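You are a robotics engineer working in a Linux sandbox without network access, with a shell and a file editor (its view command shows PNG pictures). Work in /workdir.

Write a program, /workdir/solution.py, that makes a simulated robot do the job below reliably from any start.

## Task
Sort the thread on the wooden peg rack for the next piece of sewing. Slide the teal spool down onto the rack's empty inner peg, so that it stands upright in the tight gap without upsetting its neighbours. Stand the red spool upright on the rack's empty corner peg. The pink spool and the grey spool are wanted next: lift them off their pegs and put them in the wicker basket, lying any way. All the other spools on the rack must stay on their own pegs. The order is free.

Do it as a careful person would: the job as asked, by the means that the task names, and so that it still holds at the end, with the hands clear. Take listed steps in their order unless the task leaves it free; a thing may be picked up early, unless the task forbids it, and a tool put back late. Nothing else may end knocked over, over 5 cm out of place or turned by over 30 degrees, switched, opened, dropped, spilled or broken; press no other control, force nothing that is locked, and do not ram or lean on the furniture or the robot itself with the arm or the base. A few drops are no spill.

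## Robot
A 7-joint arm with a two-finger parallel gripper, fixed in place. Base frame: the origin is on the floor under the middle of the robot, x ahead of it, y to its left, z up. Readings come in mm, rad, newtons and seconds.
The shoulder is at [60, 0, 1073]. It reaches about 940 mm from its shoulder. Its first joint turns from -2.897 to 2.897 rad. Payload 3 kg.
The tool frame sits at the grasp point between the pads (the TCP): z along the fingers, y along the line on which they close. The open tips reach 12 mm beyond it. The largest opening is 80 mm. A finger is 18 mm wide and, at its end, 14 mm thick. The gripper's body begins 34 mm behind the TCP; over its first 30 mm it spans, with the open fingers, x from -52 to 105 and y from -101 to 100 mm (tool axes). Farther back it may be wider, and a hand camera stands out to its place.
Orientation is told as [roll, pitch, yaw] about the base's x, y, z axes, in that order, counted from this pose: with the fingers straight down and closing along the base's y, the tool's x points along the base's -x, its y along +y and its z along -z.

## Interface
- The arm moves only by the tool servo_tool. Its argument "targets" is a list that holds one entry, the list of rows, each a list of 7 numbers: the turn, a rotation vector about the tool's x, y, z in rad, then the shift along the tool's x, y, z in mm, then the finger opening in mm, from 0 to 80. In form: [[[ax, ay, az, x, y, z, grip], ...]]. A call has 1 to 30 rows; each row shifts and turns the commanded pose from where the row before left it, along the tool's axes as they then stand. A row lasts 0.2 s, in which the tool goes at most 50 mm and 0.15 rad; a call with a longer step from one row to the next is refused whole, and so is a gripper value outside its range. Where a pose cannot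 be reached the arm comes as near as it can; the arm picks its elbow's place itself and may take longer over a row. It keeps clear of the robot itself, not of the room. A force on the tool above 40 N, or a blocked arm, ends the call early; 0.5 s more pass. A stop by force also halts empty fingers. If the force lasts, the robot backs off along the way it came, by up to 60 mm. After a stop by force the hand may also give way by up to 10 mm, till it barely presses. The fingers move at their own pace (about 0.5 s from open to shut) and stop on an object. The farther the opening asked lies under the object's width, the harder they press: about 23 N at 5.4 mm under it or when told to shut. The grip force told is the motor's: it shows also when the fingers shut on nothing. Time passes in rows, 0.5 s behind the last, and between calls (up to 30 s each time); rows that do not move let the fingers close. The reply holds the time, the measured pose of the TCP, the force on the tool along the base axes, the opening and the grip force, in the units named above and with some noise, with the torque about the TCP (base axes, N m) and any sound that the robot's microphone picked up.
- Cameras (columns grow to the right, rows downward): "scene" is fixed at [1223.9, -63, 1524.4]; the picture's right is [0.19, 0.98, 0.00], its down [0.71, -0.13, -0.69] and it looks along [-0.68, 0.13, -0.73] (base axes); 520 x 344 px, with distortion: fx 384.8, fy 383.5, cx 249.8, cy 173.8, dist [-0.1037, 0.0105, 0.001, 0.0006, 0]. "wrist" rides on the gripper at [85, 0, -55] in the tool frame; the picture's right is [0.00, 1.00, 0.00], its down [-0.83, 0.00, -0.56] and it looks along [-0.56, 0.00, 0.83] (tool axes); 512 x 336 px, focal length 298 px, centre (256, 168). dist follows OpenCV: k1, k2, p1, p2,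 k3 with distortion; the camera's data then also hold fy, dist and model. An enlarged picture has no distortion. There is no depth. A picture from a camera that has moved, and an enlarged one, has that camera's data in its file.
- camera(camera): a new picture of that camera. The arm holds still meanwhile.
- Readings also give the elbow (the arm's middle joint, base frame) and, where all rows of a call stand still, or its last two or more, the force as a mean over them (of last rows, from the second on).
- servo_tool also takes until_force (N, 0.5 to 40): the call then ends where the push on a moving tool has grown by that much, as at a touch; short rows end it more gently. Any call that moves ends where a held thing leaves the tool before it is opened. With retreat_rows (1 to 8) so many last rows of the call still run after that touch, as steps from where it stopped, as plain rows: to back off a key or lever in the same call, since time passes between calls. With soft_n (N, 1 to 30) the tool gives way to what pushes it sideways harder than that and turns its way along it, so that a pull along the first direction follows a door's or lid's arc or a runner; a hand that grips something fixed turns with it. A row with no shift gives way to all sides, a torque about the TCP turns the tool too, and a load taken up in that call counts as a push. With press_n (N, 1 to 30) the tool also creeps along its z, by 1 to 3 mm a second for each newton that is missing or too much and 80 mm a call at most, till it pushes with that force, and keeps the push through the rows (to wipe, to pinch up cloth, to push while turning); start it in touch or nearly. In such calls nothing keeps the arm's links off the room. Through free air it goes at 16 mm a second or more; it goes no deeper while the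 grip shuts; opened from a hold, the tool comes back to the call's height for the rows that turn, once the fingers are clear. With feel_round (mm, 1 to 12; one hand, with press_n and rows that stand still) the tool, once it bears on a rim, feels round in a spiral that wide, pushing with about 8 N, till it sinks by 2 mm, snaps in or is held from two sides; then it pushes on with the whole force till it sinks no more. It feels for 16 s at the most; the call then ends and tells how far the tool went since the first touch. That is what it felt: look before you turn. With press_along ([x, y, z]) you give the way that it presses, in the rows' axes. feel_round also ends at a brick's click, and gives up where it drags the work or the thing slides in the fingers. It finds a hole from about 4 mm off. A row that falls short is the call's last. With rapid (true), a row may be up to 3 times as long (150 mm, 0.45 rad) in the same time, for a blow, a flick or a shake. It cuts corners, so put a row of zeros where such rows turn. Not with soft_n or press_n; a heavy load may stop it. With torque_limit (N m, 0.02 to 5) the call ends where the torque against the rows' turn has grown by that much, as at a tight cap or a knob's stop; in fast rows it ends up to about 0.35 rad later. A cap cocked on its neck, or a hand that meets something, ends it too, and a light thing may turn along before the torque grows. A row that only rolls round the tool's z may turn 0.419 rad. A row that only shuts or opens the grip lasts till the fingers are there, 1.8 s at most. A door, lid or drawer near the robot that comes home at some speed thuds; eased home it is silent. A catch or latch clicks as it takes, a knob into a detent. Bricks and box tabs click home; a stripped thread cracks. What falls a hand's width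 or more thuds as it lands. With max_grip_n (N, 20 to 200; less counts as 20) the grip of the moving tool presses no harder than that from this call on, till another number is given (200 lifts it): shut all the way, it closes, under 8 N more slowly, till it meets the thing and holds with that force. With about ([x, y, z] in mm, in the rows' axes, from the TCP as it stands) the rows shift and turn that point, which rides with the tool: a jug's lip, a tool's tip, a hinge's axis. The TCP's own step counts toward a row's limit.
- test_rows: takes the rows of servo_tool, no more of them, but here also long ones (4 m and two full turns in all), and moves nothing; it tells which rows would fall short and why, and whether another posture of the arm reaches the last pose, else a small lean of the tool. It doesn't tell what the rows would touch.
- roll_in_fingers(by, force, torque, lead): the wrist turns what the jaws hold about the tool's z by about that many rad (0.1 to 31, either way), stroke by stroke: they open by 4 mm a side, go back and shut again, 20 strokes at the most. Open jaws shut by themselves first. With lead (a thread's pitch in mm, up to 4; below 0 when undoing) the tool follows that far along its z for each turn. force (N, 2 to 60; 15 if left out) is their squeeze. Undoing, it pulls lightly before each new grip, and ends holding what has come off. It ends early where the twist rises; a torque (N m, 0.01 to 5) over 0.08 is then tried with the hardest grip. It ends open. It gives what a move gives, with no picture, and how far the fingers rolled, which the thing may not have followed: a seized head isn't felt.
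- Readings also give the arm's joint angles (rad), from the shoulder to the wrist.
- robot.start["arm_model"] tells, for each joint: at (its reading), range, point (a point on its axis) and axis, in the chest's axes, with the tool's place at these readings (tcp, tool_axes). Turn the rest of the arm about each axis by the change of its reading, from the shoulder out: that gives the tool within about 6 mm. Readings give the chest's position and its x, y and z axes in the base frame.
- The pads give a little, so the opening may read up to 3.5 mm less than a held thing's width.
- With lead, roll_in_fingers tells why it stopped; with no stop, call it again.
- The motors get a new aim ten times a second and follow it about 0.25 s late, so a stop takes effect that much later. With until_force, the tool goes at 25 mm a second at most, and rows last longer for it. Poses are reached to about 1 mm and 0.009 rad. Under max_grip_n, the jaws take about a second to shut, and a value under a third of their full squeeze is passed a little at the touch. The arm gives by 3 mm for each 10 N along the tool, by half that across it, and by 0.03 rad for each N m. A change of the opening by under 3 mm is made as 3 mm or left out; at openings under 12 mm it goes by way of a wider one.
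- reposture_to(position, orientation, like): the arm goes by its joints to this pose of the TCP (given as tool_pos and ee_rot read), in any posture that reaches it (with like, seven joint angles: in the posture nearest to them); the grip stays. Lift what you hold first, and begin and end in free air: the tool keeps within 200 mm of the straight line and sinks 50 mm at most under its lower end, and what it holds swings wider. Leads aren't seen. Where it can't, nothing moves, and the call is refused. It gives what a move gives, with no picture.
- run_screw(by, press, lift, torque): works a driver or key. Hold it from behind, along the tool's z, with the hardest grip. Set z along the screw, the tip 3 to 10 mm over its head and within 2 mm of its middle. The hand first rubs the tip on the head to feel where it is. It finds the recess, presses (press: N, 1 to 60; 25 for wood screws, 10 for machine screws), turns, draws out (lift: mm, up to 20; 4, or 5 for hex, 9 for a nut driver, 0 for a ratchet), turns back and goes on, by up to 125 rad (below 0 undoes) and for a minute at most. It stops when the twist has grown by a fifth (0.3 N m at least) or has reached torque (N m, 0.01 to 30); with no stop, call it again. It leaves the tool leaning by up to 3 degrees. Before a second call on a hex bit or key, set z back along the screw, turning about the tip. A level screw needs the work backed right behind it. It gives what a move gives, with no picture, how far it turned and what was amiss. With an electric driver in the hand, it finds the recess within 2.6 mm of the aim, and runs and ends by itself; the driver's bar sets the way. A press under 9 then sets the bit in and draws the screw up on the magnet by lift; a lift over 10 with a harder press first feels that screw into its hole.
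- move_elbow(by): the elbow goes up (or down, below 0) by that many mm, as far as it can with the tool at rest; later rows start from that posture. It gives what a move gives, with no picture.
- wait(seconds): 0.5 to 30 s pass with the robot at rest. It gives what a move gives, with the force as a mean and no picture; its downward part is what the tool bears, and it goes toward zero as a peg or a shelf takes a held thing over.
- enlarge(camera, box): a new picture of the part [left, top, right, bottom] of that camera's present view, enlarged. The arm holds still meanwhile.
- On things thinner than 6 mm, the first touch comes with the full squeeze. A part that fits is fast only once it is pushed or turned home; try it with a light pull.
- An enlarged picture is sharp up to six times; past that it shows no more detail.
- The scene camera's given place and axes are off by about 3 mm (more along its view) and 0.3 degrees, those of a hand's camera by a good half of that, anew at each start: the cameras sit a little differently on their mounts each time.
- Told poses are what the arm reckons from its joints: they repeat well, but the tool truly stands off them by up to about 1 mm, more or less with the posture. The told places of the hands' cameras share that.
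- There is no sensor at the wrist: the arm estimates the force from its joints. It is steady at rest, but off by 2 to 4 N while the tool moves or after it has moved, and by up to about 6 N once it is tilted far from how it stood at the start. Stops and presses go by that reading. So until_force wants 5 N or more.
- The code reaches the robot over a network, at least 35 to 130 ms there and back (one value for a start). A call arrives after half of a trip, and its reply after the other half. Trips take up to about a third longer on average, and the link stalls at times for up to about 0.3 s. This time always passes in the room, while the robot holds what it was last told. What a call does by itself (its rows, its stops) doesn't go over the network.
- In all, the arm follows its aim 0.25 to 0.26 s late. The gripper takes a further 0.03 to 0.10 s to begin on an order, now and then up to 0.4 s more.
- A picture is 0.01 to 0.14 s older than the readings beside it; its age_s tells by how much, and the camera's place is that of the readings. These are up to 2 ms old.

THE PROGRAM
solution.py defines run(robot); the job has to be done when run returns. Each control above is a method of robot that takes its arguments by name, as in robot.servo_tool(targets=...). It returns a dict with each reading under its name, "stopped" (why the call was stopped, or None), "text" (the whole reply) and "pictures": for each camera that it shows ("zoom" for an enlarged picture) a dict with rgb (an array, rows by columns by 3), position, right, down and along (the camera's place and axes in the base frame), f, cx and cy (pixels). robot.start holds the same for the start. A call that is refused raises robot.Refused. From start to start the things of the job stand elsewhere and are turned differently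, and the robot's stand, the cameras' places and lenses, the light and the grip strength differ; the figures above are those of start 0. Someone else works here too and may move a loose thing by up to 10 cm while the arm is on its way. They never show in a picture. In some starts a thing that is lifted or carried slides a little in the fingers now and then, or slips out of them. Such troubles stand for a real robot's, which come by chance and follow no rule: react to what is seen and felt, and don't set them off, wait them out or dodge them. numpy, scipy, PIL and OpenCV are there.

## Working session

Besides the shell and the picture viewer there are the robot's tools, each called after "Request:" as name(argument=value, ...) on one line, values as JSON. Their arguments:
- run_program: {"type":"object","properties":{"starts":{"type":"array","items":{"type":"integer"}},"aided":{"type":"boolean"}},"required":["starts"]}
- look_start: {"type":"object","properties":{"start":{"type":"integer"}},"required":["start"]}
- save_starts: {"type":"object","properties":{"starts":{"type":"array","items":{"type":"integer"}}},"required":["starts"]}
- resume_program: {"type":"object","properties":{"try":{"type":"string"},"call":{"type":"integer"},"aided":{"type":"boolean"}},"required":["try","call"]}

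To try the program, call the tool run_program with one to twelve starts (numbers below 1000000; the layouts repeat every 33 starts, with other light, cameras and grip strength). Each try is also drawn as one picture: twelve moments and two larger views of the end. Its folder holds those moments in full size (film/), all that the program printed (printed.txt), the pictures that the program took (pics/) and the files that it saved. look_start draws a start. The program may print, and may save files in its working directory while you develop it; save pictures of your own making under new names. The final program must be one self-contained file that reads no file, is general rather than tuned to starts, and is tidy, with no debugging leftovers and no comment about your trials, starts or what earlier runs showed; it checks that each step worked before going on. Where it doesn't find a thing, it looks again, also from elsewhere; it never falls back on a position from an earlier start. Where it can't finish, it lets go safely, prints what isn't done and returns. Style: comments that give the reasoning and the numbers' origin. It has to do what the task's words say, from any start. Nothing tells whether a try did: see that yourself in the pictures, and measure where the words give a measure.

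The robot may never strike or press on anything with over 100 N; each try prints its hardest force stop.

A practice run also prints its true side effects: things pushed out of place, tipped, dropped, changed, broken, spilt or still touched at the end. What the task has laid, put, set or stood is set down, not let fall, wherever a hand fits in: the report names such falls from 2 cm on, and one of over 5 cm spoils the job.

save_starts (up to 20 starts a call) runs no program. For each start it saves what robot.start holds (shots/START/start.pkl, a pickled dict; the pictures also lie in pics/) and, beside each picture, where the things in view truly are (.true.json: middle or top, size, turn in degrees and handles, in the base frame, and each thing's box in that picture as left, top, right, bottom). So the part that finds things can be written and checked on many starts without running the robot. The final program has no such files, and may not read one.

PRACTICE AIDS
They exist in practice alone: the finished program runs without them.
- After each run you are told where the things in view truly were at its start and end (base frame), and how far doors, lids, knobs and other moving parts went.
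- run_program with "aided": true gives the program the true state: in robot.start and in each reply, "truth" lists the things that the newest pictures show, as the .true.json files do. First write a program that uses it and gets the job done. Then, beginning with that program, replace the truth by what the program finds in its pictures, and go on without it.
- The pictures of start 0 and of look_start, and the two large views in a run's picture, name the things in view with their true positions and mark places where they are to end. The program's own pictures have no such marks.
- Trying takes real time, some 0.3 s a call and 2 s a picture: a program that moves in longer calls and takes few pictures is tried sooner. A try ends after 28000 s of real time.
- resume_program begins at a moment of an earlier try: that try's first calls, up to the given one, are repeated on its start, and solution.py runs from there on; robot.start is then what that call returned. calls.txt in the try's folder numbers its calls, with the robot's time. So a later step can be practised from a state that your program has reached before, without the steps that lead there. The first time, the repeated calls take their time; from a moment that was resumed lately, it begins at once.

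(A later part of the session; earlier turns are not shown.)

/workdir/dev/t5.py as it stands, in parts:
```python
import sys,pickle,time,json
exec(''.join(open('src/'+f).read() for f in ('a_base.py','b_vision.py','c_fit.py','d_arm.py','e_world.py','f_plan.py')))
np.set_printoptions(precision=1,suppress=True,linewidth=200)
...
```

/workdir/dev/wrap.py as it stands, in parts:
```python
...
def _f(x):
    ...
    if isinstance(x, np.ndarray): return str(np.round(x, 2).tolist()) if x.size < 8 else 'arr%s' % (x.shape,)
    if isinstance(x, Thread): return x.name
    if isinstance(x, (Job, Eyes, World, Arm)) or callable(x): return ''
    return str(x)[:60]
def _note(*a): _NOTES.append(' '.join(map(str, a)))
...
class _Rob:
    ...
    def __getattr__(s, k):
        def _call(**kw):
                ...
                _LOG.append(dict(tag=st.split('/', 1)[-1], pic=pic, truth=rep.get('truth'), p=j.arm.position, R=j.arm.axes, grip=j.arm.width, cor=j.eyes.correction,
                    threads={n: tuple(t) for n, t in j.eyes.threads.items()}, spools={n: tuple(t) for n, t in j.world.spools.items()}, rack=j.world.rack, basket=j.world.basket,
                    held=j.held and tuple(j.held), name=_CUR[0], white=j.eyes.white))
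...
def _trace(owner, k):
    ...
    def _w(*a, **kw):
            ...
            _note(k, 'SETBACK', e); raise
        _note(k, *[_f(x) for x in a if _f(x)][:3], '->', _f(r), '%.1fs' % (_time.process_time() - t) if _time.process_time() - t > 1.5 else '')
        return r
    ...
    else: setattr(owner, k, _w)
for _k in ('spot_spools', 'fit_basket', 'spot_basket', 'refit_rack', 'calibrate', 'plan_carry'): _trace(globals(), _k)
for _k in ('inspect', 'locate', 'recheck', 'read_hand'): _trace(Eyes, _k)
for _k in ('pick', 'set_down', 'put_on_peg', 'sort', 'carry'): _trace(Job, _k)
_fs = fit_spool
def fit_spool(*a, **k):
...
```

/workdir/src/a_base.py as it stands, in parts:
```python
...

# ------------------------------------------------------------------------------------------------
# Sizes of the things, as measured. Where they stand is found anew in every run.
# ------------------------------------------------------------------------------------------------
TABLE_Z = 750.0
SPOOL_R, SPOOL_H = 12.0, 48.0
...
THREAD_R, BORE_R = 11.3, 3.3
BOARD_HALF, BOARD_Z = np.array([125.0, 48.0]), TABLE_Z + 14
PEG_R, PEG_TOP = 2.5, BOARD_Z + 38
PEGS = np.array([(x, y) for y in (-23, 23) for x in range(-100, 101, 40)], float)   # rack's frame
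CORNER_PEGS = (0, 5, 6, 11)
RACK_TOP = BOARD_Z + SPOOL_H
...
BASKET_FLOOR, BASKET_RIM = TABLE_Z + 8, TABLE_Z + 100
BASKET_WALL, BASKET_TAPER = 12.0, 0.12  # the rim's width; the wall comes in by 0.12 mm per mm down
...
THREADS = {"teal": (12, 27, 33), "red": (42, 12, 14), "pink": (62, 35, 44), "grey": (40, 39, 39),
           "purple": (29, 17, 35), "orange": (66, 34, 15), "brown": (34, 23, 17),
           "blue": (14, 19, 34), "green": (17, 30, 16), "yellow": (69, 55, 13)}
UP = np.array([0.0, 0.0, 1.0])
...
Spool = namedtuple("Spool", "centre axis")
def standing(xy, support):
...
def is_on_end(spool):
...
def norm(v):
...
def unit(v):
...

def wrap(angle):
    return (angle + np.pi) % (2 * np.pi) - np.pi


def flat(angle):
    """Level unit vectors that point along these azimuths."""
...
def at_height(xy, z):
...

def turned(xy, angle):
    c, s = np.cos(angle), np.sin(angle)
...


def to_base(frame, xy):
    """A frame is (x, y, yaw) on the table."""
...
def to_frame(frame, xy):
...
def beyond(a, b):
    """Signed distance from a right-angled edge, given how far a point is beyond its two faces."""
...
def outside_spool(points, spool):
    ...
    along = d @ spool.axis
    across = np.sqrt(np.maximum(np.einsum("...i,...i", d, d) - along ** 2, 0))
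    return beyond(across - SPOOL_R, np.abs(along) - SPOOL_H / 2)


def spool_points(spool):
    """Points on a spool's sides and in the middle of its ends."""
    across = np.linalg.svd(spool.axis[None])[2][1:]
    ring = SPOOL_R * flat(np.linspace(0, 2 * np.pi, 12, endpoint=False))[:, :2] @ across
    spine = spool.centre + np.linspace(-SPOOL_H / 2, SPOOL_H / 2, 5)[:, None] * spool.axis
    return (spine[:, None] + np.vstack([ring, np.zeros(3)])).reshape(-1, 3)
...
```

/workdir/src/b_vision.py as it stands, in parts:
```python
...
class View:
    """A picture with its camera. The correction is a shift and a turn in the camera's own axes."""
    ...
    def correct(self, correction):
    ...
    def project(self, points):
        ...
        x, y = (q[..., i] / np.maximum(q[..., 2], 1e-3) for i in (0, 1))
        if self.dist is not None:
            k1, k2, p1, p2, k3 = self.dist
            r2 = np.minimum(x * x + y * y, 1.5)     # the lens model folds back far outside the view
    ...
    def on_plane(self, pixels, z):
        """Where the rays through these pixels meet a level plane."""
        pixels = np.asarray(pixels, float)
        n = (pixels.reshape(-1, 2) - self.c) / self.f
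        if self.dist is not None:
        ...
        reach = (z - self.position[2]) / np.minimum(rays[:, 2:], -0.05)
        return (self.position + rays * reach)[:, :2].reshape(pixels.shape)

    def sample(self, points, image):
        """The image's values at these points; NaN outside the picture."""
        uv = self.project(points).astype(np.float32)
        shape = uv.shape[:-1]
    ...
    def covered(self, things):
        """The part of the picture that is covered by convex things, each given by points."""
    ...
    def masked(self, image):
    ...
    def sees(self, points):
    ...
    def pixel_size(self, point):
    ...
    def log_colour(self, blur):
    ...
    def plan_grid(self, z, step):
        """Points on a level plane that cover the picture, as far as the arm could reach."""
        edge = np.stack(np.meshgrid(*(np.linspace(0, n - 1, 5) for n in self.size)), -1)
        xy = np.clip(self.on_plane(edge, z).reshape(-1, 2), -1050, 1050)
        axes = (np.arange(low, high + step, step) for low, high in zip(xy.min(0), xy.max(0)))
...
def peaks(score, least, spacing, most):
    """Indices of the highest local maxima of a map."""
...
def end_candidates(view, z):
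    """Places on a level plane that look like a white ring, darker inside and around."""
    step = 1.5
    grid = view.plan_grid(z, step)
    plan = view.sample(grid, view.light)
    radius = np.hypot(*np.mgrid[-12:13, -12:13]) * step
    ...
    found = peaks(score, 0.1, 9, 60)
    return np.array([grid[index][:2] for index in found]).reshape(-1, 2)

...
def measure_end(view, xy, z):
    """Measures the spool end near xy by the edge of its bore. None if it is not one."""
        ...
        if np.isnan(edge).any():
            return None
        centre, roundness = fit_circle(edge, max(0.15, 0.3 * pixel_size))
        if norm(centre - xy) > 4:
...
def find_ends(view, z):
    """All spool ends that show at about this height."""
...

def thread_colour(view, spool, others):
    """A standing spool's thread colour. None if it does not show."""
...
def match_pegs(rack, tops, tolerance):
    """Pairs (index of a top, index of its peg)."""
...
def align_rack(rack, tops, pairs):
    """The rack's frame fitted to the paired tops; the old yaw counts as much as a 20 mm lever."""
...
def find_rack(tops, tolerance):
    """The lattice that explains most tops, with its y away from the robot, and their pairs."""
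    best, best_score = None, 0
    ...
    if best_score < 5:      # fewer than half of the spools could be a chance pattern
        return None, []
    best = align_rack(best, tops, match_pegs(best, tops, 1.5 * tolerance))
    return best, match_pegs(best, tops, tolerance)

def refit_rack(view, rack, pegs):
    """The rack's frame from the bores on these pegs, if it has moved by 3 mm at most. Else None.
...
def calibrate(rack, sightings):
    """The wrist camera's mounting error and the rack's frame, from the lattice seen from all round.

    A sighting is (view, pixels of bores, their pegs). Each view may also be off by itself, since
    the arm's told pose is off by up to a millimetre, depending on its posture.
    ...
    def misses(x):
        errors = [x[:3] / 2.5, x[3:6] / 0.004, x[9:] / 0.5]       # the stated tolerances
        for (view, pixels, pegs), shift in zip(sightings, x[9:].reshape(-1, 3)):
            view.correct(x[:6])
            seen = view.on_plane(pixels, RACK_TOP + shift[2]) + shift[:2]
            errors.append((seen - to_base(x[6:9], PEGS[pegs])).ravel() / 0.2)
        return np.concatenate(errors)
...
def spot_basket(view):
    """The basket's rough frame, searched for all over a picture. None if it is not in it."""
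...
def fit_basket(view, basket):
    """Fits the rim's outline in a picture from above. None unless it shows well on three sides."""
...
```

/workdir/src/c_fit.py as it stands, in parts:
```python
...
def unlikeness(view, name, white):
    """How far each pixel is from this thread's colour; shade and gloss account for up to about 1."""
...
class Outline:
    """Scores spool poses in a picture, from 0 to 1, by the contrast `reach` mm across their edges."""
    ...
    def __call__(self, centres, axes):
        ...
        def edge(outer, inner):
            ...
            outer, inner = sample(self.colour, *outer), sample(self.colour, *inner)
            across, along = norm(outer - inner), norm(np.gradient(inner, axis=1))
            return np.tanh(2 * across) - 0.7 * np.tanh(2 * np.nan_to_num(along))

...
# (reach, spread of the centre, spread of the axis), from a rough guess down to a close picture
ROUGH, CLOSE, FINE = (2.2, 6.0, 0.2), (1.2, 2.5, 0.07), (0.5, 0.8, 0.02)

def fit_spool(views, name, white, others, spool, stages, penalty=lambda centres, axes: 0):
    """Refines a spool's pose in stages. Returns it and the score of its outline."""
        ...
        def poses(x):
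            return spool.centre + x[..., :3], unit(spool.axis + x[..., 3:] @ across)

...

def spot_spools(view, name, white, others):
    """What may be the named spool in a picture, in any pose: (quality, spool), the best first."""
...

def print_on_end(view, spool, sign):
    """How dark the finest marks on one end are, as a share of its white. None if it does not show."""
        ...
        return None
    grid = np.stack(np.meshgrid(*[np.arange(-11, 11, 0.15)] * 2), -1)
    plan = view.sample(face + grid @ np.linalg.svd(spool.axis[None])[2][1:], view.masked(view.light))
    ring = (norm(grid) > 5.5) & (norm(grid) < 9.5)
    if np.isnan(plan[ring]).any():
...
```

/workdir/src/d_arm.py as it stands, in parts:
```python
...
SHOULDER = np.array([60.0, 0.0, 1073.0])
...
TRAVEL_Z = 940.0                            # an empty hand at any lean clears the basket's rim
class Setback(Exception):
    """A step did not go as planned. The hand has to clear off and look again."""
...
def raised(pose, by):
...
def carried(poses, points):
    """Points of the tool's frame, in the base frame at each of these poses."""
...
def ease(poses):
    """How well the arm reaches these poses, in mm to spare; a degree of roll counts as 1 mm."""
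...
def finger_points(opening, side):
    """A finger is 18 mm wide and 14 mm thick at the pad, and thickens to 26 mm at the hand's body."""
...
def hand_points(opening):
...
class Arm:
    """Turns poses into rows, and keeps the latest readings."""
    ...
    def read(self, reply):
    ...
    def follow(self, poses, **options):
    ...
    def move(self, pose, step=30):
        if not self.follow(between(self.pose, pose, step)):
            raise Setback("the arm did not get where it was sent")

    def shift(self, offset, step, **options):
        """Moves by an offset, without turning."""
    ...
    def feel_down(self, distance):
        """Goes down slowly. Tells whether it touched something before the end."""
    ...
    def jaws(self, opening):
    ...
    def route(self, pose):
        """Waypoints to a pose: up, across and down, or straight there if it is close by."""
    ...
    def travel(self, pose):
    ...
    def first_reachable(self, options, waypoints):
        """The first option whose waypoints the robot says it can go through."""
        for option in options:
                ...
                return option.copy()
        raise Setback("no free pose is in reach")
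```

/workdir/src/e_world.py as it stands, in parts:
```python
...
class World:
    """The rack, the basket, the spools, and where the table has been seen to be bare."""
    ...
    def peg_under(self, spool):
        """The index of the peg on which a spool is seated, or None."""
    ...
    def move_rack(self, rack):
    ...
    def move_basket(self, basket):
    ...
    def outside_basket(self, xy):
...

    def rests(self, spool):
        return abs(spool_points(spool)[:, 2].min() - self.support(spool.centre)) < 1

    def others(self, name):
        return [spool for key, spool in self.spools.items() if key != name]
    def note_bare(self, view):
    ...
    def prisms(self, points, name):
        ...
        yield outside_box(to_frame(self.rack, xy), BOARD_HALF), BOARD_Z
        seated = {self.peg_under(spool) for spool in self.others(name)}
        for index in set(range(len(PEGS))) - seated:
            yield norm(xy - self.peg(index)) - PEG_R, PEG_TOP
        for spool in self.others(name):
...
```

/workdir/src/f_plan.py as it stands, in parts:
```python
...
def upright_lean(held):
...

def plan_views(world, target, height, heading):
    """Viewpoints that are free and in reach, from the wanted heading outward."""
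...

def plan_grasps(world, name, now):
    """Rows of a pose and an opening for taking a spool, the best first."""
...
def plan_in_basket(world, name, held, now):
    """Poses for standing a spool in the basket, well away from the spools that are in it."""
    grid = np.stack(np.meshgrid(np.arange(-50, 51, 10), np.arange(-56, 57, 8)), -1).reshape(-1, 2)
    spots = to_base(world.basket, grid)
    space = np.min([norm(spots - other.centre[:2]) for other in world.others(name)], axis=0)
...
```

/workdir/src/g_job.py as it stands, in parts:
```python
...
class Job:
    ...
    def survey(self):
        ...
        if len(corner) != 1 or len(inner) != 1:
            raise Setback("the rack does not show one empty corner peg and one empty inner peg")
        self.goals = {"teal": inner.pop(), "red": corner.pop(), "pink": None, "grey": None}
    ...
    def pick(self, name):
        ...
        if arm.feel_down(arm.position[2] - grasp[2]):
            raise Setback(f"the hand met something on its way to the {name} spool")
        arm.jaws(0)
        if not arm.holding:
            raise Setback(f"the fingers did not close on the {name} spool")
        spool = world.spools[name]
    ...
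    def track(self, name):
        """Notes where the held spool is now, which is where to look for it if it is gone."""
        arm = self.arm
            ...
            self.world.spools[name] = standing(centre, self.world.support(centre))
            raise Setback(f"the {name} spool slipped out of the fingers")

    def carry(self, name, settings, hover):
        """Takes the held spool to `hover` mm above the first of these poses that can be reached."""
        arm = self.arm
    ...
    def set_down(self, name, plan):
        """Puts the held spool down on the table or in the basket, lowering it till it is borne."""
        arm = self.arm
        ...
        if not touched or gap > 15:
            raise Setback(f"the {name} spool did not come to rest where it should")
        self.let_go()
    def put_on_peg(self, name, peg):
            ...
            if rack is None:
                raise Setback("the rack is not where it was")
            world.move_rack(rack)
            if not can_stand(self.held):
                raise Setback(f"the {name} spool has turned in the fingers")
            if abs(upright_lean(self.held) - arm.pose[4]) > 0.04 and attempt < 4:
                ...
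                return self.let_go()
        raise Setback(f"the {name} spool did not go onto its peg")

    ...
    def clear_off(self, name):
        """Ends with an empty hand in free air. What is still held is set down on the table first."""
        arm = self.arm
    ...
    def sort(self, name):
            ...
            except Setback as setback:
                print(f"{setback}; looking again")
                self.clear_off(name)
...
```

View /workdir/dev/t.png

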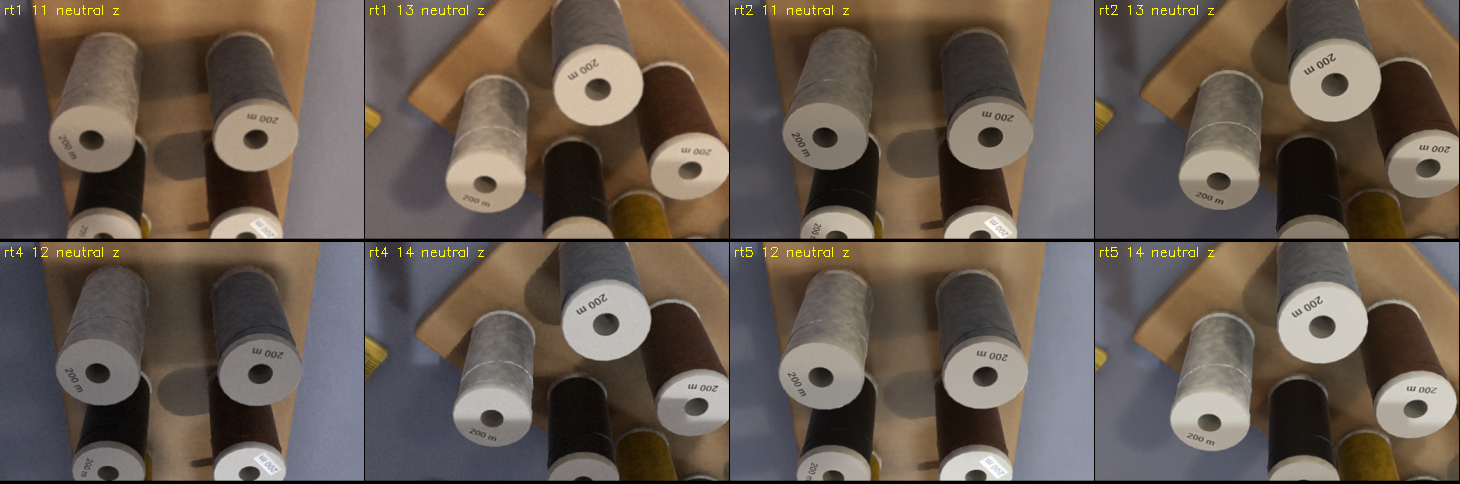

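```bash
cd /workdir && python3 - <<'E'
s=open('src/g_job.py').read()
b=s.index('# ------------------------------------------------------------------------------------------------\n# The job')
open('src/h_job.py','w').write(s[b:])
E
rm src/g_job.py
cat > src/g_eyes.py <<'E'
# ------------------------------------------------------------------------------------------------
# Looking about
# ------------------------------------------------------------------------------------------------
HAND_BOX = [156, 150, 356, 336]     # the part of the wrist picture that shows a held spool
# Where to look for a spool, in the rack's frame: in front of the rack, on it, beside and behind it.
SEARCH_SPOTS = np.array([(-130, -130), (130, -130), (0, 0), (260, 0), (-260, 0), (-130, 140),
                         (130, 140), (-390, -190), (-450, 100), (300, -200), (-600, -130)], float)
# Outline scores: a spool in the clear has 0.5 to 0.7, a half hidden one about 0.35.
HINT, SURE = 0.27, 0.36
PRINTED = 0.12      # the label's print is about 0.3 darker than the end, a plain end's grain 0.04


class Eyes:
    """Moves the wrist camera about and keeps the world up to date with what it sees."""

    def __init__(self, robot, arm, world):
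        self.robot, self.arm, self.world = robot, arm, world
        self.correction = np.zeros(6)
        self.white = None       # a spool's end, as the wrist camera sees it

    def look(self, box=None):
        arm = self.arm
        if box is None:
            picture = self.robot.camera(camera="wrist")["pictures"]["wrist"]
        else:
            picture = self.robot.enlarge(camera="wrist", box=box)["pictures"]["zoom"]
        view = View(picture, self.correction)
        view.hidden = view.covered(arm.position + finger_points(arm.width, side) @ arm.axes.T
                                   for side in (-1, 1))
        if self.world.table_colour is not None and box is None:
            self.world.note_bare(view)
        return view

    def zoom(self, view, point):
        """An enlarged picture of the part of the present view around a point."""
        half = np.minimum(45 / view.pixel_size(point) * np.array([1, 0.66]), view.size / 2)
        middle = np.clip(view.project(point), half, view.size - half)
        return self.look(np.r_[middle - half, middle + half].astype(int).tolist())

    def look_at(self, target, height, heading, lean=0.0):
        """A picture from about this height and heading. None if the hand gets nowhere near."""
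        pose = self.arm.first_reachable(plan_views(self.world, target, height, heading, lean),
                                        self.arm.route)
        if pose is None:
            return None
        self.arm.travel(pose)
        return self.look()

    def wide_views(self):
        """The scene picture, then wrist pictures from high up on an arc round the robot."""
        yield View(self.robot.camera(camera="scene")["pictures"]["scene"])
        for bearing in np.radians([25, 50, 75, 100, 0, -25, -50]):
            target = at_height(SHOULDER + 650 * flat(bearing), TABLE_Z)
            self.arm.travel(viewpoint(target, 420, bearing + np.pi))
            yield self.look()

    def survey_rack(self):
        """Finds the rack, calibrates the wrist camera on it, and tells its spools apart."""
        for wide in self.wide_views():
            rack, sightings = find_rack(end_candidates(wide, RACK_TOP), 5), []
            # From the front, then along the rack from beyond both its ends.
            for spot, height, turn in (((0, -20), 250, -90), ((-55, 0), 170, 180), ((55, 0), 170, 0)):
                if rack is None:
                    break
                target = at_height(to_base(rack, spot), RACK_TOP)
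                self.arm.travel(viewpoint(target, height, rack[2] + np.radians(turn)))
                view = self.look()
                ends = find_ends(view, RACK_TOP)
                tops = view.on_plane([end.pixel for end in ends], RACK_TOP)
                rack = rack if sightings else find_rack(tops, 3)
                pairs = [] if rack is None else match_pegs(rack, tops, 6)
                if len(pairs) < 4:
                    break
                sightings.append((view, {peg: ends[i] for i, peg in pairs}))
            if len(sightings) == 3:
                return self.read_rack(rack, sightings)
        raise Setback("the rack is not to be seen")

    def read_rack(self, rack, sightings):
        world, (front, front_ends) = self.world, sightings[0]
        self.correction, world.rack = calibrate(rack, sightings)
        self.white = np.median([end.white for end in front_ends.values()], axis=0)
        spools = {peg: standing(world.peg(peg), BOARD_Z) for _, ends in sightings for peg in ends}
        colours = {}
        for peg, spool in spools.items():
            samples = np.vstack([thread_samples(view, spool, spools.values()) for view, _ in sightings])
            if len(samples):
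                colours[peg] = 100 * np.median(samples, axis=0) / self.white
        names = name_spools(colours)
        if len(names) < 2:
            raise Setback("the pink and the grey spool were not both seen on the rack")
        world.spools = {names.get(peg, peg): spool for peg, spool in spools.items()}
        strip = at_height(to_base(world.rack, grid(range(-150, 151, 10), (-70, -90, -110))), TABLE_Z)
        world.table_colour = np.nanmedian(front.sample(strip, front.log_colour(1.0)), axis=0)
        for view, _ in sightings:
            world.note_bare(view)

    def survey_basket(self):
        """Finds the basket and what stands in it."""
        for wide in self.wide_views():
            rough = spot_basket(wide)
            if rough is not None and self.measure_basket(rough):
                return
        raise Setback("the basket is not to be seen")

    def measure_basket(self, basket):
        world = self.world
        for _ in range(3):
            # From the robot's side and across the basket, so that it lies lengthwise in the picture.
            heading = world.rack[2] - np.pi / 2 + wrap(2 * (basket[2] - world.rack[2])) / 2
            # The lean makes the camera look nearly straight down, so that the rim is the outline.
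            self.arm.travel(viewpoint(at_height(basket, BASKET_RIM), 320, heading, np.radians(22)))
            view = self.look()
            rough = spot_basket(view)
            if rough is None:
                return False
            fitted = fit_basket(view, rough)
            if fitted is not None and norm(fitted[:2] - basket[:2]) < 50:
                break
            basket = rough
        else:
            return False
        world.move_basket(fitted)
        top = BASKET_FLOOR + SPOOL_H
        for end in find_ends(view, top):
            spool = standing(view.on_plane(end.pixel, top), BASKET_FLOOR)
            is_new = all(norm(spool.centre - other.centre) > SPOOL_R for other in world.spools.values())
            # Gaps in the wicker are round and dark too, but the cane is not white.
            if is_new and world.outside_basket(spool.centre) < -25 and min(end.white / self.white) > 0.5:
                world.spools["in basket", len(world.spools)] = spool
        return True

    def standing_near(self, view, spool):
        """A spool on its end about here, placed exactly by its bore. None if no bore shows."""
        top = self.world.support(spool.centre) + SPOOL_H
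        xy = view.on_plane(view.project(spool.centre + UP * SPOOL_H / 2), top)
        end = measure_end(view, xy, top)
        return end and standing(view.on_plane(end.pixel, top), top - SPOOL_H)

    def seated(self, name, view, place):
        """The spool, if it sits on a peg near this place that no other spool has."""
        world = self.world
        for peg in world.free_pegs(name):
            if norm(world.peg(peg) - place[:2]) < 60:
                spool = self.standing_near(view, standing(world.peg(peg), BOARD_Z))
                if spool and world.peg_under(spool) == peg:
                    return spool
        return None

    def with_label(self, name, spool, views):
        """Turns a spool's axis to the labelled end, which each view may or may not show."""
        evidence = 0
        for view in views:
            fitted, quality = self.fit(name, [view], spool, (CLOSE, FINE))
            for sign in (-1, 1):
                dark = print_on_end(view, fitted, sign) if quality > HINT else None
                evidence += 0 if dark is None else sign * np.clip(dark - PRINTED, -0.08, 0.16)
        return Spool(spool.centre, spool.axis * (-1 if evidence < 0 else 1))

    def fit(self, name, views, spool, stages, *penalty):
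        return fit_spool(views, name, self.white, self.world.others(name), spool, stages, *penalty)

    def guesses(self, name, view, place, within):
        """The two likeliest poses of the spool near a place in a picture."""
        found = spot_spools(view, name, self.white, self.world.others(name), place, within)
        return [spool for quality, spool in found if quality > HINT][:2]

    def inspect(self, name, place):
        """Looks closely for the spool near a place. None if it is not there."""
        view = self.look_at(place, 150, self.arm.pose[3])
        if view is None:
            return None
        spool = self.seated(name, view, place)
        if spool:
            return spool
        guesses = self.guesses(name, view, place, 130)
        for guess in guesses[:1]:
            spool = abs(guess.axis[2]) > 0.95 and self.standing_near(view, guess)
            if spool and norm(spool.centre - guess.centre) < 25:
                return self.with_label(name, spool, [self.zoom(view, spool.centre)])
        # Any other pose takes more views: low ones onto both its ends, which also show the label.
        for guess in guesses:
            views, zooms = [view], []
            for turn in (0, np.pi):
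                heading = np.arctan2(guess.axis[1], guess.axis[0]) + turn
                more = self.look_at(guess.centre, 120, heading, np.radians(-12))
                if more:
                    views.append(more)
                    zooms.append(self.zoom(more, guess.centre))
            spool, quality = self.fit(name, views, guess, (WIDE, ROUGH, CLOSE))
            if quality > SURE and len(views) > 1:
                return self.with_label(name, spool, zooms)
        return None

    def locate(self, name):
        """Finds a spool: where it was last known to be, and else all round the rack and the basket."""
        world = self.world
        last = world.spools.pop(name, None)
        spots = np.vstack([to_base(world.rack, SEARCH_SPOTS), world.basket[:2]])
        if last:
            spots = np.vstack([last.centre[:2], spots[np.argsort(norm(spots - last.centre[:2]))]])

        def places():
            if last:
                yield last.centre
            # Looks from the side show what was hidden from the front, or seen only from above.
            for turn, spot in itertools.product(np.radians([-90, 180, 0]), at_height(spots, TABLE_Z)):
                view = self.look_at(spot, 280, world.rack[2] + turn)
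                if view:
                    yield from (guess.centre for guess in self.guesses(name, view, spot, 260))

        for place in places():
            spool = self.inspect(name, place)
            if spool:
                world.spools[name] = spool
                return True
        return False

    def recheck(self, name):
        """Makes sure from where the hand is that the spool is still in its place."""
        spool, view = self.world.spools[name], self.look()
        seen = self.standing_near(view, spool) if is_on_end(spool) else None
        if seen is None:
            def strayed(centres, axes):
                return 0.01 * (((centres - spool.centre)[:, 2] / 2) ** 2 + (norm(axes - spool.axis) / 0.08) ** 2)

            seen, quality = self.fit(name, [view], spool, (CLOSE, CLOSE), strayed)
            if quality < HINT or norm(seen.centre - spool.centre) > 5:
                raise Setback(f"the {name} spool is not where it was")
        self.world.spools[name] = Spool(at_height(seen.centre, spool.centre[2]), spool.axis)

    def read_hand(self, name, held):
        """The held spool's pose in the tool's frame, from a close picture."""
        arm, view = self.arm, self.look(HAND_BOX)

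        def unlikely(centres, axes):
            # The pads keep it in the middle and square to them, and it mostly keeps its slant.
            now = in_hand(Spool(centres, axes), arm.position, arm.axes)
            return 0.005 * ((now.centre[:, 1] / 2) ** 2 + (now.axis[:, 1] / 0.02) ** 2
                            + np.log1p((norm(now.axis - held.axis) / 0.04) ** 2))

        guess = Spool(arm.position + arm.axes @ held.centre, arm.axes @ held.axis)
        spool, quality = self.fit(name, [view], guess, (ROUGH, CLOSE, FINE), unlikely)
        return in_hand(spool, arm.position, arm.axes) if quality > HINT else held
E
python3 - <<'E'
import re
def sub(f,a,b,cnt=1):
    s=open('/workdir/src/'+f).read(); assert a in s,(f,a); open('/workdir/src/'+f,'w').write(s.replace(a,b))
def cut(f,a,b,new):
    s=open('/workdir/src/'+f).read(); i=s.index(a); j=s.index(b,i) if b else len(s); open('/workdir/src/'+f,'w').write(s[:i]+new+s[j:])
sub('a_base.py','def turned(','''def grid(xs, ys):
    return np.stack(np.meshgrid(xs, ys), -1).reshape(-1, 2).astype(float)


def turned(''')
sub('b_vision.py','''        if self.dist is not None:
            n = cv2.undistortPoints''','''        if self.dist is not None and len(n):
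            n = cv2.undistortPoints''')
sub('b_vision.py','''        pixels = np.asarray(pixels, float)
        n = (pixels.reshape(-1, 2) - self.c) / self.f''','''        n = (np.reshape(pixels, (-1, 2)) - self.c) / self.f''')
sub('b_vision.py','''[:, :2].reshape(pixels.shape)''','''[:, :2].reshape(np.shape(pixels)[:-1] + (-1, 2)[np.size(pixels) > 0:])''')
cut('b_vision.py','def thread_colour','# ------------------------------------------------------------------------------------------------\n# The rack: a lattice','''def thread_samples(view, spool, others):
    """Colours on the part of a standing spool's thread that shows in a picture."""
    top = spool.centre + UP * SPOOL_H / 2
    sight = view.position - top
    # The upper part of the thread is the least shaded by neighbours.
    angles, depths = grid(np.arctan2(sight[1], sight[0]) + np.linspace(-0.7, 0.7, 7), range(9, 23, 2)).T
    points = top + THREAD_R * flat(angles) - UP * depths[:, None]
    # From straight above the thread is only a glossy sliver.
    clear = view.sees(points) & (norm(sight[:2]) > 0.25 * sight[2])
    rays = points[:, None] + unit(view.position - points)[:, None] * np.arange(4, 70, 4)[:, None]
    for other in others:
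        if other is not spool:
            clear &= outside_spool(rays, other).min(1) > 1.5
    return view.sample(points, view.rgb)[clear]


def name_spools(colours):
    """Which of these thread colours, by peg, are the pink and the grey one."""
    def gap(peg, name):
        return norm(unit(colours[peg]) - unit(THREADS[name]))

    def all_like(name):
        return [peg for peg in colours if min(THREADS, key=lambda other: gap(peg, other)) == name]

    # Black, grey and white thread are all neutral. Black is under half as bright as grey, and grey
    # is the darker one of the other two.
    light = [peg for peg in all_like("grey") if colours[peg].mean() > 0.6 * np.mean(THREADS["grey"])]
    pegs = {"pink": min(all_like("pink"), key=lambda peg: gap(peg, "pink"), default=None),
            "grey": min(light, key=lambda peg: colours[peg].mean(), default=None)}
    return {peg: name for name, peg in pegs.items() if peg is not None}


''')
sub('b_vision.py','''    """The lattice that explains most tops, with its y away from the robot, and their pairs."""''','''    """The frame of the lattice that explains most tops, with its y away from the robot, or None."""''')
sub('b_vision.py','''        return None, []
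    best = align_rack(best, tops, match_pegs(best, tops, 1.5 * tolerance))
    return best, match_pegs(best, tops, tolerance)''','''        return None
    return align_rack(best, tops, match_pegs(best, tops, 1.5 * tolerance))''')
sub('b_vision.py','A sighting is (view, pixels of bores, their pegs).','A sighting is a view and its ends by peg.')
sub('b_vision.py','''        for (view, pixels, pegs), shift in zip(sightings, x[9:].reshape(-1, 3)):
            view.correct(x[:6])
            seen = view.on_plane(pixels, RACK_TOP + shift[2]) + shift[:2]
            errors.append((seen - to_base(x[6:9], PEGS[pegs])).ravel() / 0.2)''','''        for (view, ends), shift in zip(sightings, x[9:].reshape(-1, 3)):
            view.correct(x[:6])
            seen = view.on_plane([end.pixel for end in ends.values()], RACK_TOP + shift[2]) + shift[:2]
            errors.append((seen - to_base(x[6:9], PEGS[list(ends)])).ravel() / 0.2)''')
cut('b_vision.py','        return (self.position + rays * reach)','\n\n    def sample','''        xy = (self.position + rays * reach)[:, :2]
        return xy[0] if np.shape(pixels) == (2,) else xy''')
sub('b_vision.py','''        edge = np.stack(np.meshgrid(*(np.linspace(0, n - 1, 5) for n in self.size)), -1)
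        xy = np.clip(self.on_plane(edge, z).reshape(-1, 2), -1050, 1050)''','''        pixels = grid(*(np.linspace(0, n - 1, 5) for n in self.size))
        xy = np.clip(self.on_plane(pixels, z), -1050, 1050)''')
s=open('/workdir/src/b_vision.py').read()
s=s.replace("    grid = view.plan_grid(","    places = view.plan_grid(").replace("view.sample(grid,","view.sample(places,").replace("grid[index]","places[index]")
open('/workdir/src/b_vision.py','w').write(s)
sub('c_fit.py','''ROUGH, CLOSE, FINE = (2.2, 6.0, 0.2), (1.2, 2.5, 0.07), (0.5, 0.8, 0.02)''','''WIDE, ROUGH, CLOSE, FINE = (3.0, 10.0, 0.3), (2.2, 5.0, 0.15), (1.2, 2.5, 0.07), (0.5, 0.8, 0.02)''')
cut('c_fit.py','def spot_spools','def print_on_end','''def spot_spools(view, name, white, others, place, within):
    """What may be the named spool near a place, in any pose: (score, spool), the best first."""
    def is_wanted(point):
        # A known spool lies on the same line of sight, whatever depth was guessed for it.
        ray = point + np.c_[np.arange(-24, 25, 4)] * unit(point - view.position)
        return norm((point - place)[:2]) < within and all(
            norm(ray - other.centre).min() > SPOOL_R for other in others)

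    guesses = [standing(view.on_plane(end.pixel, top), top - SPOOL_H)
               for end in find_ends(view, RACK_TOP - 7) for top in (TABLE_Z + SPOOL_H, RACK_TOP)]
    # Blobs of the thread's colour are tried standing, lying and leaning, from low down on the
    # table to high up on other spools.
    unlike = unlikeness(view, name, white)
    like = ~(view.hidden | view.covered(map(spool_points, others))) / (1 + (unlike / 0.6) ** 2)
    size = 6 / view.pixel_size(place)
    blobs = cv2.GaussianBlur(like, (0, 0), size) - 0.9 * cv2.GaussianBlur(like, (0, 0), 2.5 * size)
    seeds = [pixel[::-1] for pixel in peaks(blobs, 0.06, int(3 * size) + 1, 60)
             if norm(view.on_plane(pixel[::-1], place[2]) - place[:2]) < within]
    azimuths = np.radians(np.arange(0, 360, 15))
    axes = np.vstack([UP, flat(azimuths[:12]), unit(flat(azimuths[::3]) + UP)])
    jitter = grid(range(-12, 13, 3), range(-12, 13, 3))
    for pixel in seeds[:12]:
        centres = np.vstack([at_height(view.on_plane(pixel, z) + jitter, z)
                             for z in TABLE_Z + np.array([12, 26, 60])])
        centres, tried = np.repeat(centres, len(axes), 0), np.tile(axes, (len(centres), 1))
        scores = Outline(view, unlike, centres[0], ROUGH[0], others)(centres, tried)
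        if scores.max() > 0.2:
            guesses.append(Spool(centres[scores.argmax()], tried[scores.argmax()]))
    found = []
    fits = [fit_spool([view], name, white, others, guess, (ROUGH, CLOSE))
            for guess in guesses if is_wanted(guess.centre)]
    for spool, score in sorted(fits, key=lambda fit: -fit[1]):
        if is_wanted(spool.centre):
            found.append((score, spool))
            others = [*others, spool]
    return found


''')
sub('c_fit.py','''    grid = np.stack(np.meshgrid(*[np.arange(-11, 11, 0.15)] * 2), -1)
    plan = view.sample(face + grid @ np.linalg.svd(spool.axis[None])[2][1:], view.masked(view.light))
    ring = (norm(grid) > 5.5) & (norm(grid) < 9.5)''','''    offsets = np.stack(np.meshgrid(*[np.arange(-11, 11, 0.15)] * 2), -1)
    plan = view.sample(face + offsets @ across(spool.axis), view.masked(view.light))
    ring = (norm(offsets) > 5.5) & (norm(offsets) < 9.5)''')
sub('c_fit.py','''        across = np.linalg.svd(spool.axis[None])[2][1:]

''','\n')
sub('c_fit.py','x[..., 3:] @ across)','x[..., 3:] @ across(spool.axis))')
sub('c_fit.py','''            across, along = norm(outer - inner), norm(np.gradient(inner, axis=1))
            return np.tanh(2 * across) - 0.7 * np.tanh(2 * np.nan_to_num(along))''','''            along = np.nan_to_num(norm(np.gradient(inner, axis=1)))
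            return np.tanh(2 * norm(outer - inner)) - 0.7 * np.tanh(2 * along)''')
sub('a_base.py','''    across = np.linalg.svd(spool.axis[None])[2][1:]
    ring = SPOOL_R * flat(np.linspace(0, 2 * np.pi, 12, endpoint=False))[:, :2] @ across
''','''    ring = SPOOL_R * flat(np.linspace(0, 2 * np.pi, 12, endpoint=False))[:, :2] @ across(spool.axis)
''')
sub('a_base.py','''    across = np.sqrt(np.maximum(np.einsum("...i,...i", d, d) - along ** 2, 0))
    return beyond(across - SPOOL_R, np.abs(along) - SPOOL_H / 2)''','''    return beyond(norm(d - along[..., None] * spool.axis) - SPOOL_R, np.abs(along) - SPOOL_H / 2)''')
sub('a_base.py','def wrap(','''def across(axis):
    """Two unit vectors at right angles to an axis and to each other."""
    return np.linalg.svd(axis[None])[2][1:]


def wrap(''')
sub('d_arm.py','''        raise Setback("no free pose is in reach")
''','''        return None
''')
sub('d_arm.py','says it can go through."""','says it can go through, or None."""')
sub('e_world.py','''        seated = {self.peg_under(spool) for spool in self.others(name)}
        for index in set(range(len(PEGS))) - seated:
''','''        for index in self.free_pegs(name):
''')
cut('e_world.py','    def rests','    def others','''    def free_pegs(self, name):
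        """The pegs that bear no spool, or only the named one."""
        return set(range(len(PEGS))) - {self.peg_under(spool) for spool in self.others(name)}

''')
cut('f_plan.py','def plan_views','def plan_grasps','''def plan_views(world, target, height, heading, lean):
    """Viewpoints that are free and in reach, those nearest to the wanted one first."""
    turn, rise, tip = np.array(list(itertools.product(HEADINGS, (0, 40, 100), (0, 0.25)))).T
    poses = viewpoint(target, (height + rise)[:, None], heading + turn, lean + tip)
    clearance = world.clearance(carried(poses, hand_points(80)), None)
    # The sewing machine towers behind the rack, so the hand keeps to the robot's side of it.
    depth = to_frame(world.rack, poses)[:, 1]
    allowed = (clearance > 25) & (ease(poses) > 0) & (depth < 130)
    return ranked(poses, -np.abs(wrap(turn)) - rise / 150 - tip, allowed)


''')
sub('f_plan.py','''    grid = np.stack(np.meshgrid(np.arange(-50, 51, 10), np.arange(-56, 57, 8)), -1).reshape(-1, 2)
    spots = to_base(world.basket, grid)''','''    spots = to_base(world.basket, grid(range(-50, 51, 10), range(-56, 57, 8)))''')
E
cat > src/h_job.py <<'E'
# ------------------------------------------------------------------------------------------------
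# The job
# ------------------------------------------------------------------------------------------------
ROUNDS = 14     # of finding and moving one spool; a single fall can take three of them


class Job:
    def __init__(self, robot):
        self.arm, self.world = Arm(robot), World()
        self.eyes = Eyes(robot, self.arm, self.world)
        self.goals = {}     # the peg for each spool, or None for the basket
        self.held = None    # in the tool's frame

    def survey(self):
        self.eyes.survey_rack()
        empty = self.world.free_pegs(None)
        corner, inner = empty & set(CORNER_PEGS), empty - set(CORNER_PEGS)
        if len(corner) != 1 or len(inner) != 1:
            raise Setback("the rack does not show one empty corner peg and one empty inner peg")
        self.eyes.survey_basket()
        # The teal spool is looked for last, as it is the first to be moved.
        self.eyes.locate("red")
        self.goals = {"teal": inner.pop(), "red": corner.pop(), "pink": None, "grey": None}

    def is_home(self, name):
        spool = self.world.spools.get(name)
        if spool is None:
            return False
        if self.goals[name] is None:
            return self.world.outside_basket(spool.centre) < -BASKET_WALL and spool.centre[2] < BASKET_RIM
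        return self.world.peg_under(spool) == self.goals[name]

    def pick(self, name):
        arm, world = self.arm, self.world
        planned_for = world.spools[name].centre
        grasp = arm.first_reachable(plan_grasps(world, name, arm.pose),
                                    lambda row: arm.route(raised(row[:5], 90)) + [row[:5]])
        if grasp is None:
            raise Setback(f"the hand does not fit round the {name} spool")
        pose, arm.opening = grasp[:5], grasp[5]
        # It is looked at again on the way down, the last time with the fingertips just over it.
        for height in (90, 24):
            arm.travel(raised(pose, height))
            self.eyes.recheck(name)
            pose[:3] += world.spools[name].centre - planned_for
            planned_for = world.spools[name].centre
        arm.shift((pose[:3] - arm.position) * (1, 1, 0), 5)
        arm.feel_down(arm.position[2] - pose[2])
        if arm.position[2] > pose[2] + 4:
            raise Setback(f"the hand met something on its way to the {name} spool")
        arm.jaws(0)
        if not arm.holding:
            raise Setback(f"the fingers did not close on the {name} spool")
        # The pads bring it to their middle and square to themselves.
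        centre, axis = in_hand(world.spools[name], arm.position, arm.axes)
        self.held = Spool(centre * (1, 0, 1), unit(axis * (1, 0, 1)))

    def track(self, name):
        """Notes where the held spool is now, which is where to look for it if it is gone."""
        arm = self.arm
        centre = arm.position + arm.axes @ self.held.centre
        if not arm.holding:
            self.held = None
            self.world.spools[name] = standing(centre, self.world.support(centre))
            raise Setback(f"the {name} spool slipped out of the fingers")
        self.world.spools[name] = Spool(centre, arm.axes @ self.held.axis)

    def lowest(self, name):
        self.track(name)
        return spool_points(self.world.spools[name])[:, 2].min()

    def carry(self, name, settings, hover):
        """Takes the held spool to `hover` mm above the first of these poses that can be reached."""
        arm = self.arm
        goal = arm.first_reachable(settings, lambda pose: arm.route(raised(pose, hover)) + [pose])
        if goal is None:
            raise Setback(f"the hand does not fit where the {name} spool is to go")
        arrived = arm.follow(plan_carry(self.world, name, self.held, arm.pose, raised(goal, hover)))
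        self.track(name)
        if not arrived:
            raise Setback("the arm did not get where it was sent")
        self.held = self.eyes.read_hand(name, self.held)

    def let_go(self):
        self.arm.jaws(TIGHT_OPENING)
        self.held = None
        self.arm.shift(UP * 60, 10)

    def set_down(self, name, plan):
        """Puts the held spool down on the table or in the basket, lowering it till it is borne."""
        self.carry(name, plan(self.world, name, self.held, self.arm.pose), HEADROOM)
        support = self.world.support(self.world.spools[name].centre)
        touched = self.arm.feel_down(self.lowest(name) - support + 8)
        if self.lowest(name) > support + 18 or not touched:
            raise Setback(f"the {name} spool did not come to rest where it should")
        self.let_go()

    def put_on_peg(self, name, peg):
        arm, world = self.arm, self.world
        for attempt in range(8):
            self.carry(name, plan_on_peg(world, name, self.held, peg, arm.pose),
                       RACK_TOP + HEADROOM - BOARD_Z)
            untouched = [key for key in world.spools if isinstance(key, int)]
            rack = refit_rack(self.eyes.look(), world.rack, untouched)
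            if rack is None:
                raise Setback("the rack is not where it was")
            world.move_rack(rack)
            if abs(upright_lean(self.held)) > 0.4:
                raise Setback(f"the {name} spool has turned in the fingers")
            if abs(upright_lean(self.held) - arm.pose[4]) > 0.04 and attempt < 4:
                continue
            # The bore has 0.8 mm of play round the peg. After a miss, the aim goes round in a ring.
            aim = at_height(world.peg(peg), PEG_TOP + 5) + 1.2 * min(attempt, 1) * flat(attempt * 2.4)
            for _ in range(4):
                foot = arm.position + arm.axes @ (self.held.centre - self.held.axis * SPOOL_H / 2)
                if norm((aim - foot)[:2]) < 0.6 and foot[2] < aim[2] + 2:
                    break
                arm.shift(aim - foot, 6)
            touched = arm.feel_down(self.lowest(name) - BOARD_Z + 6)
            if self.lowest(name) < (BOARD_Z + PEG_TOP) / 2 and touched:
                return self.let_go()
        raise Setback(f"the {name} spool did not go onto its peg")

    def move_spool(self, name):
        spool = self.world.spools[name]
        self.pick(name)
        if not (is_on_end(spool) and spool.axis[2] > 0):
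            self.set_down(name, plan_on_table)
        elif self.goals[name] is None:
            self.set_down(name, plan_in_basket)
        else:
            self.put_on_peg(name, self.goals[name])

    def clear_off(self, name):
        """Ends with an empty hand in free air. What is still held is set down on the table first."""
        arm = self.arm
        if self.held is not None:
            try:
                self.set_down(name, plan_on_table)
            except Setback:
                if arm.holding:     # then right here, on whatever is under it
                    arm.feel_down(arm.position[2] - TABLE_Z)
        self.held = None
        arm.jaws(min(max(arm.width + 8 * (arm.opening == 0), TIGHT_OPENING), 80))
        arm.shift(UP * max(TRAVEL_Z - arm.position[2], 0), 20)

    def sort(self, name):
        for _ in range(ROUNDS):
            try:
                if not self.eyes.locate(name) or self.is_home(name):
                    return
                self.move_spool(name)
            except Setback as setback:
                print(f"{setback}; looking again")
                self.clear_off(name)


def run(robot):
    job = Job(robot)
    job.survey()
    for name in job.goals:
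        job.sort(name)
    job.clear_off(None)
    print({name: bool(job.is_home(name)) for name in job.goals})
E
python3 - <<'E'
s=open('/workdir/dev/wrap.py').read()
s=s.replace("    if isinstance(x, Thread): return x.name\n","")
s=s.replace("threads={n: tuple(t) for n, t in j.eyes.threads.items()}, ","")
s=s.replace("*[_f(x) for x in a if _f(x)][:3]","*[_f(x) for x in a if _f(x) and not isinstance(x, (list, View))][:2]")
s=s.replace("('spot_spools', 'fit_basket', 'spot_basket', 'refit_rack', 'calibrate', 'plan_carry')","('spot_spools', 'fit_basket', 'refit_rack', 'calibrate', 'print_on_end')")
s=s.replace("_fs = fit_spool","""_ns = name_spools
def name_spools(c):
    r = _ns(c); _note('colours', {k: np.round(v).astype(int).tolist() for k, v in sorted(c.items())}, r); return r
_fs = fit_spool""")
s=s.replace("        _note(k, *[","        if k == 'print_on_end' and r is None: return r\n        _note(k, *[")
open('/workdir/dev/wrap.py','w').write(s)
E
dev/build.sh && python3 -m pyflakes solution.py 2>&1 | head
```

```text
1588 lines
python3.13: No module named pyflakes
```

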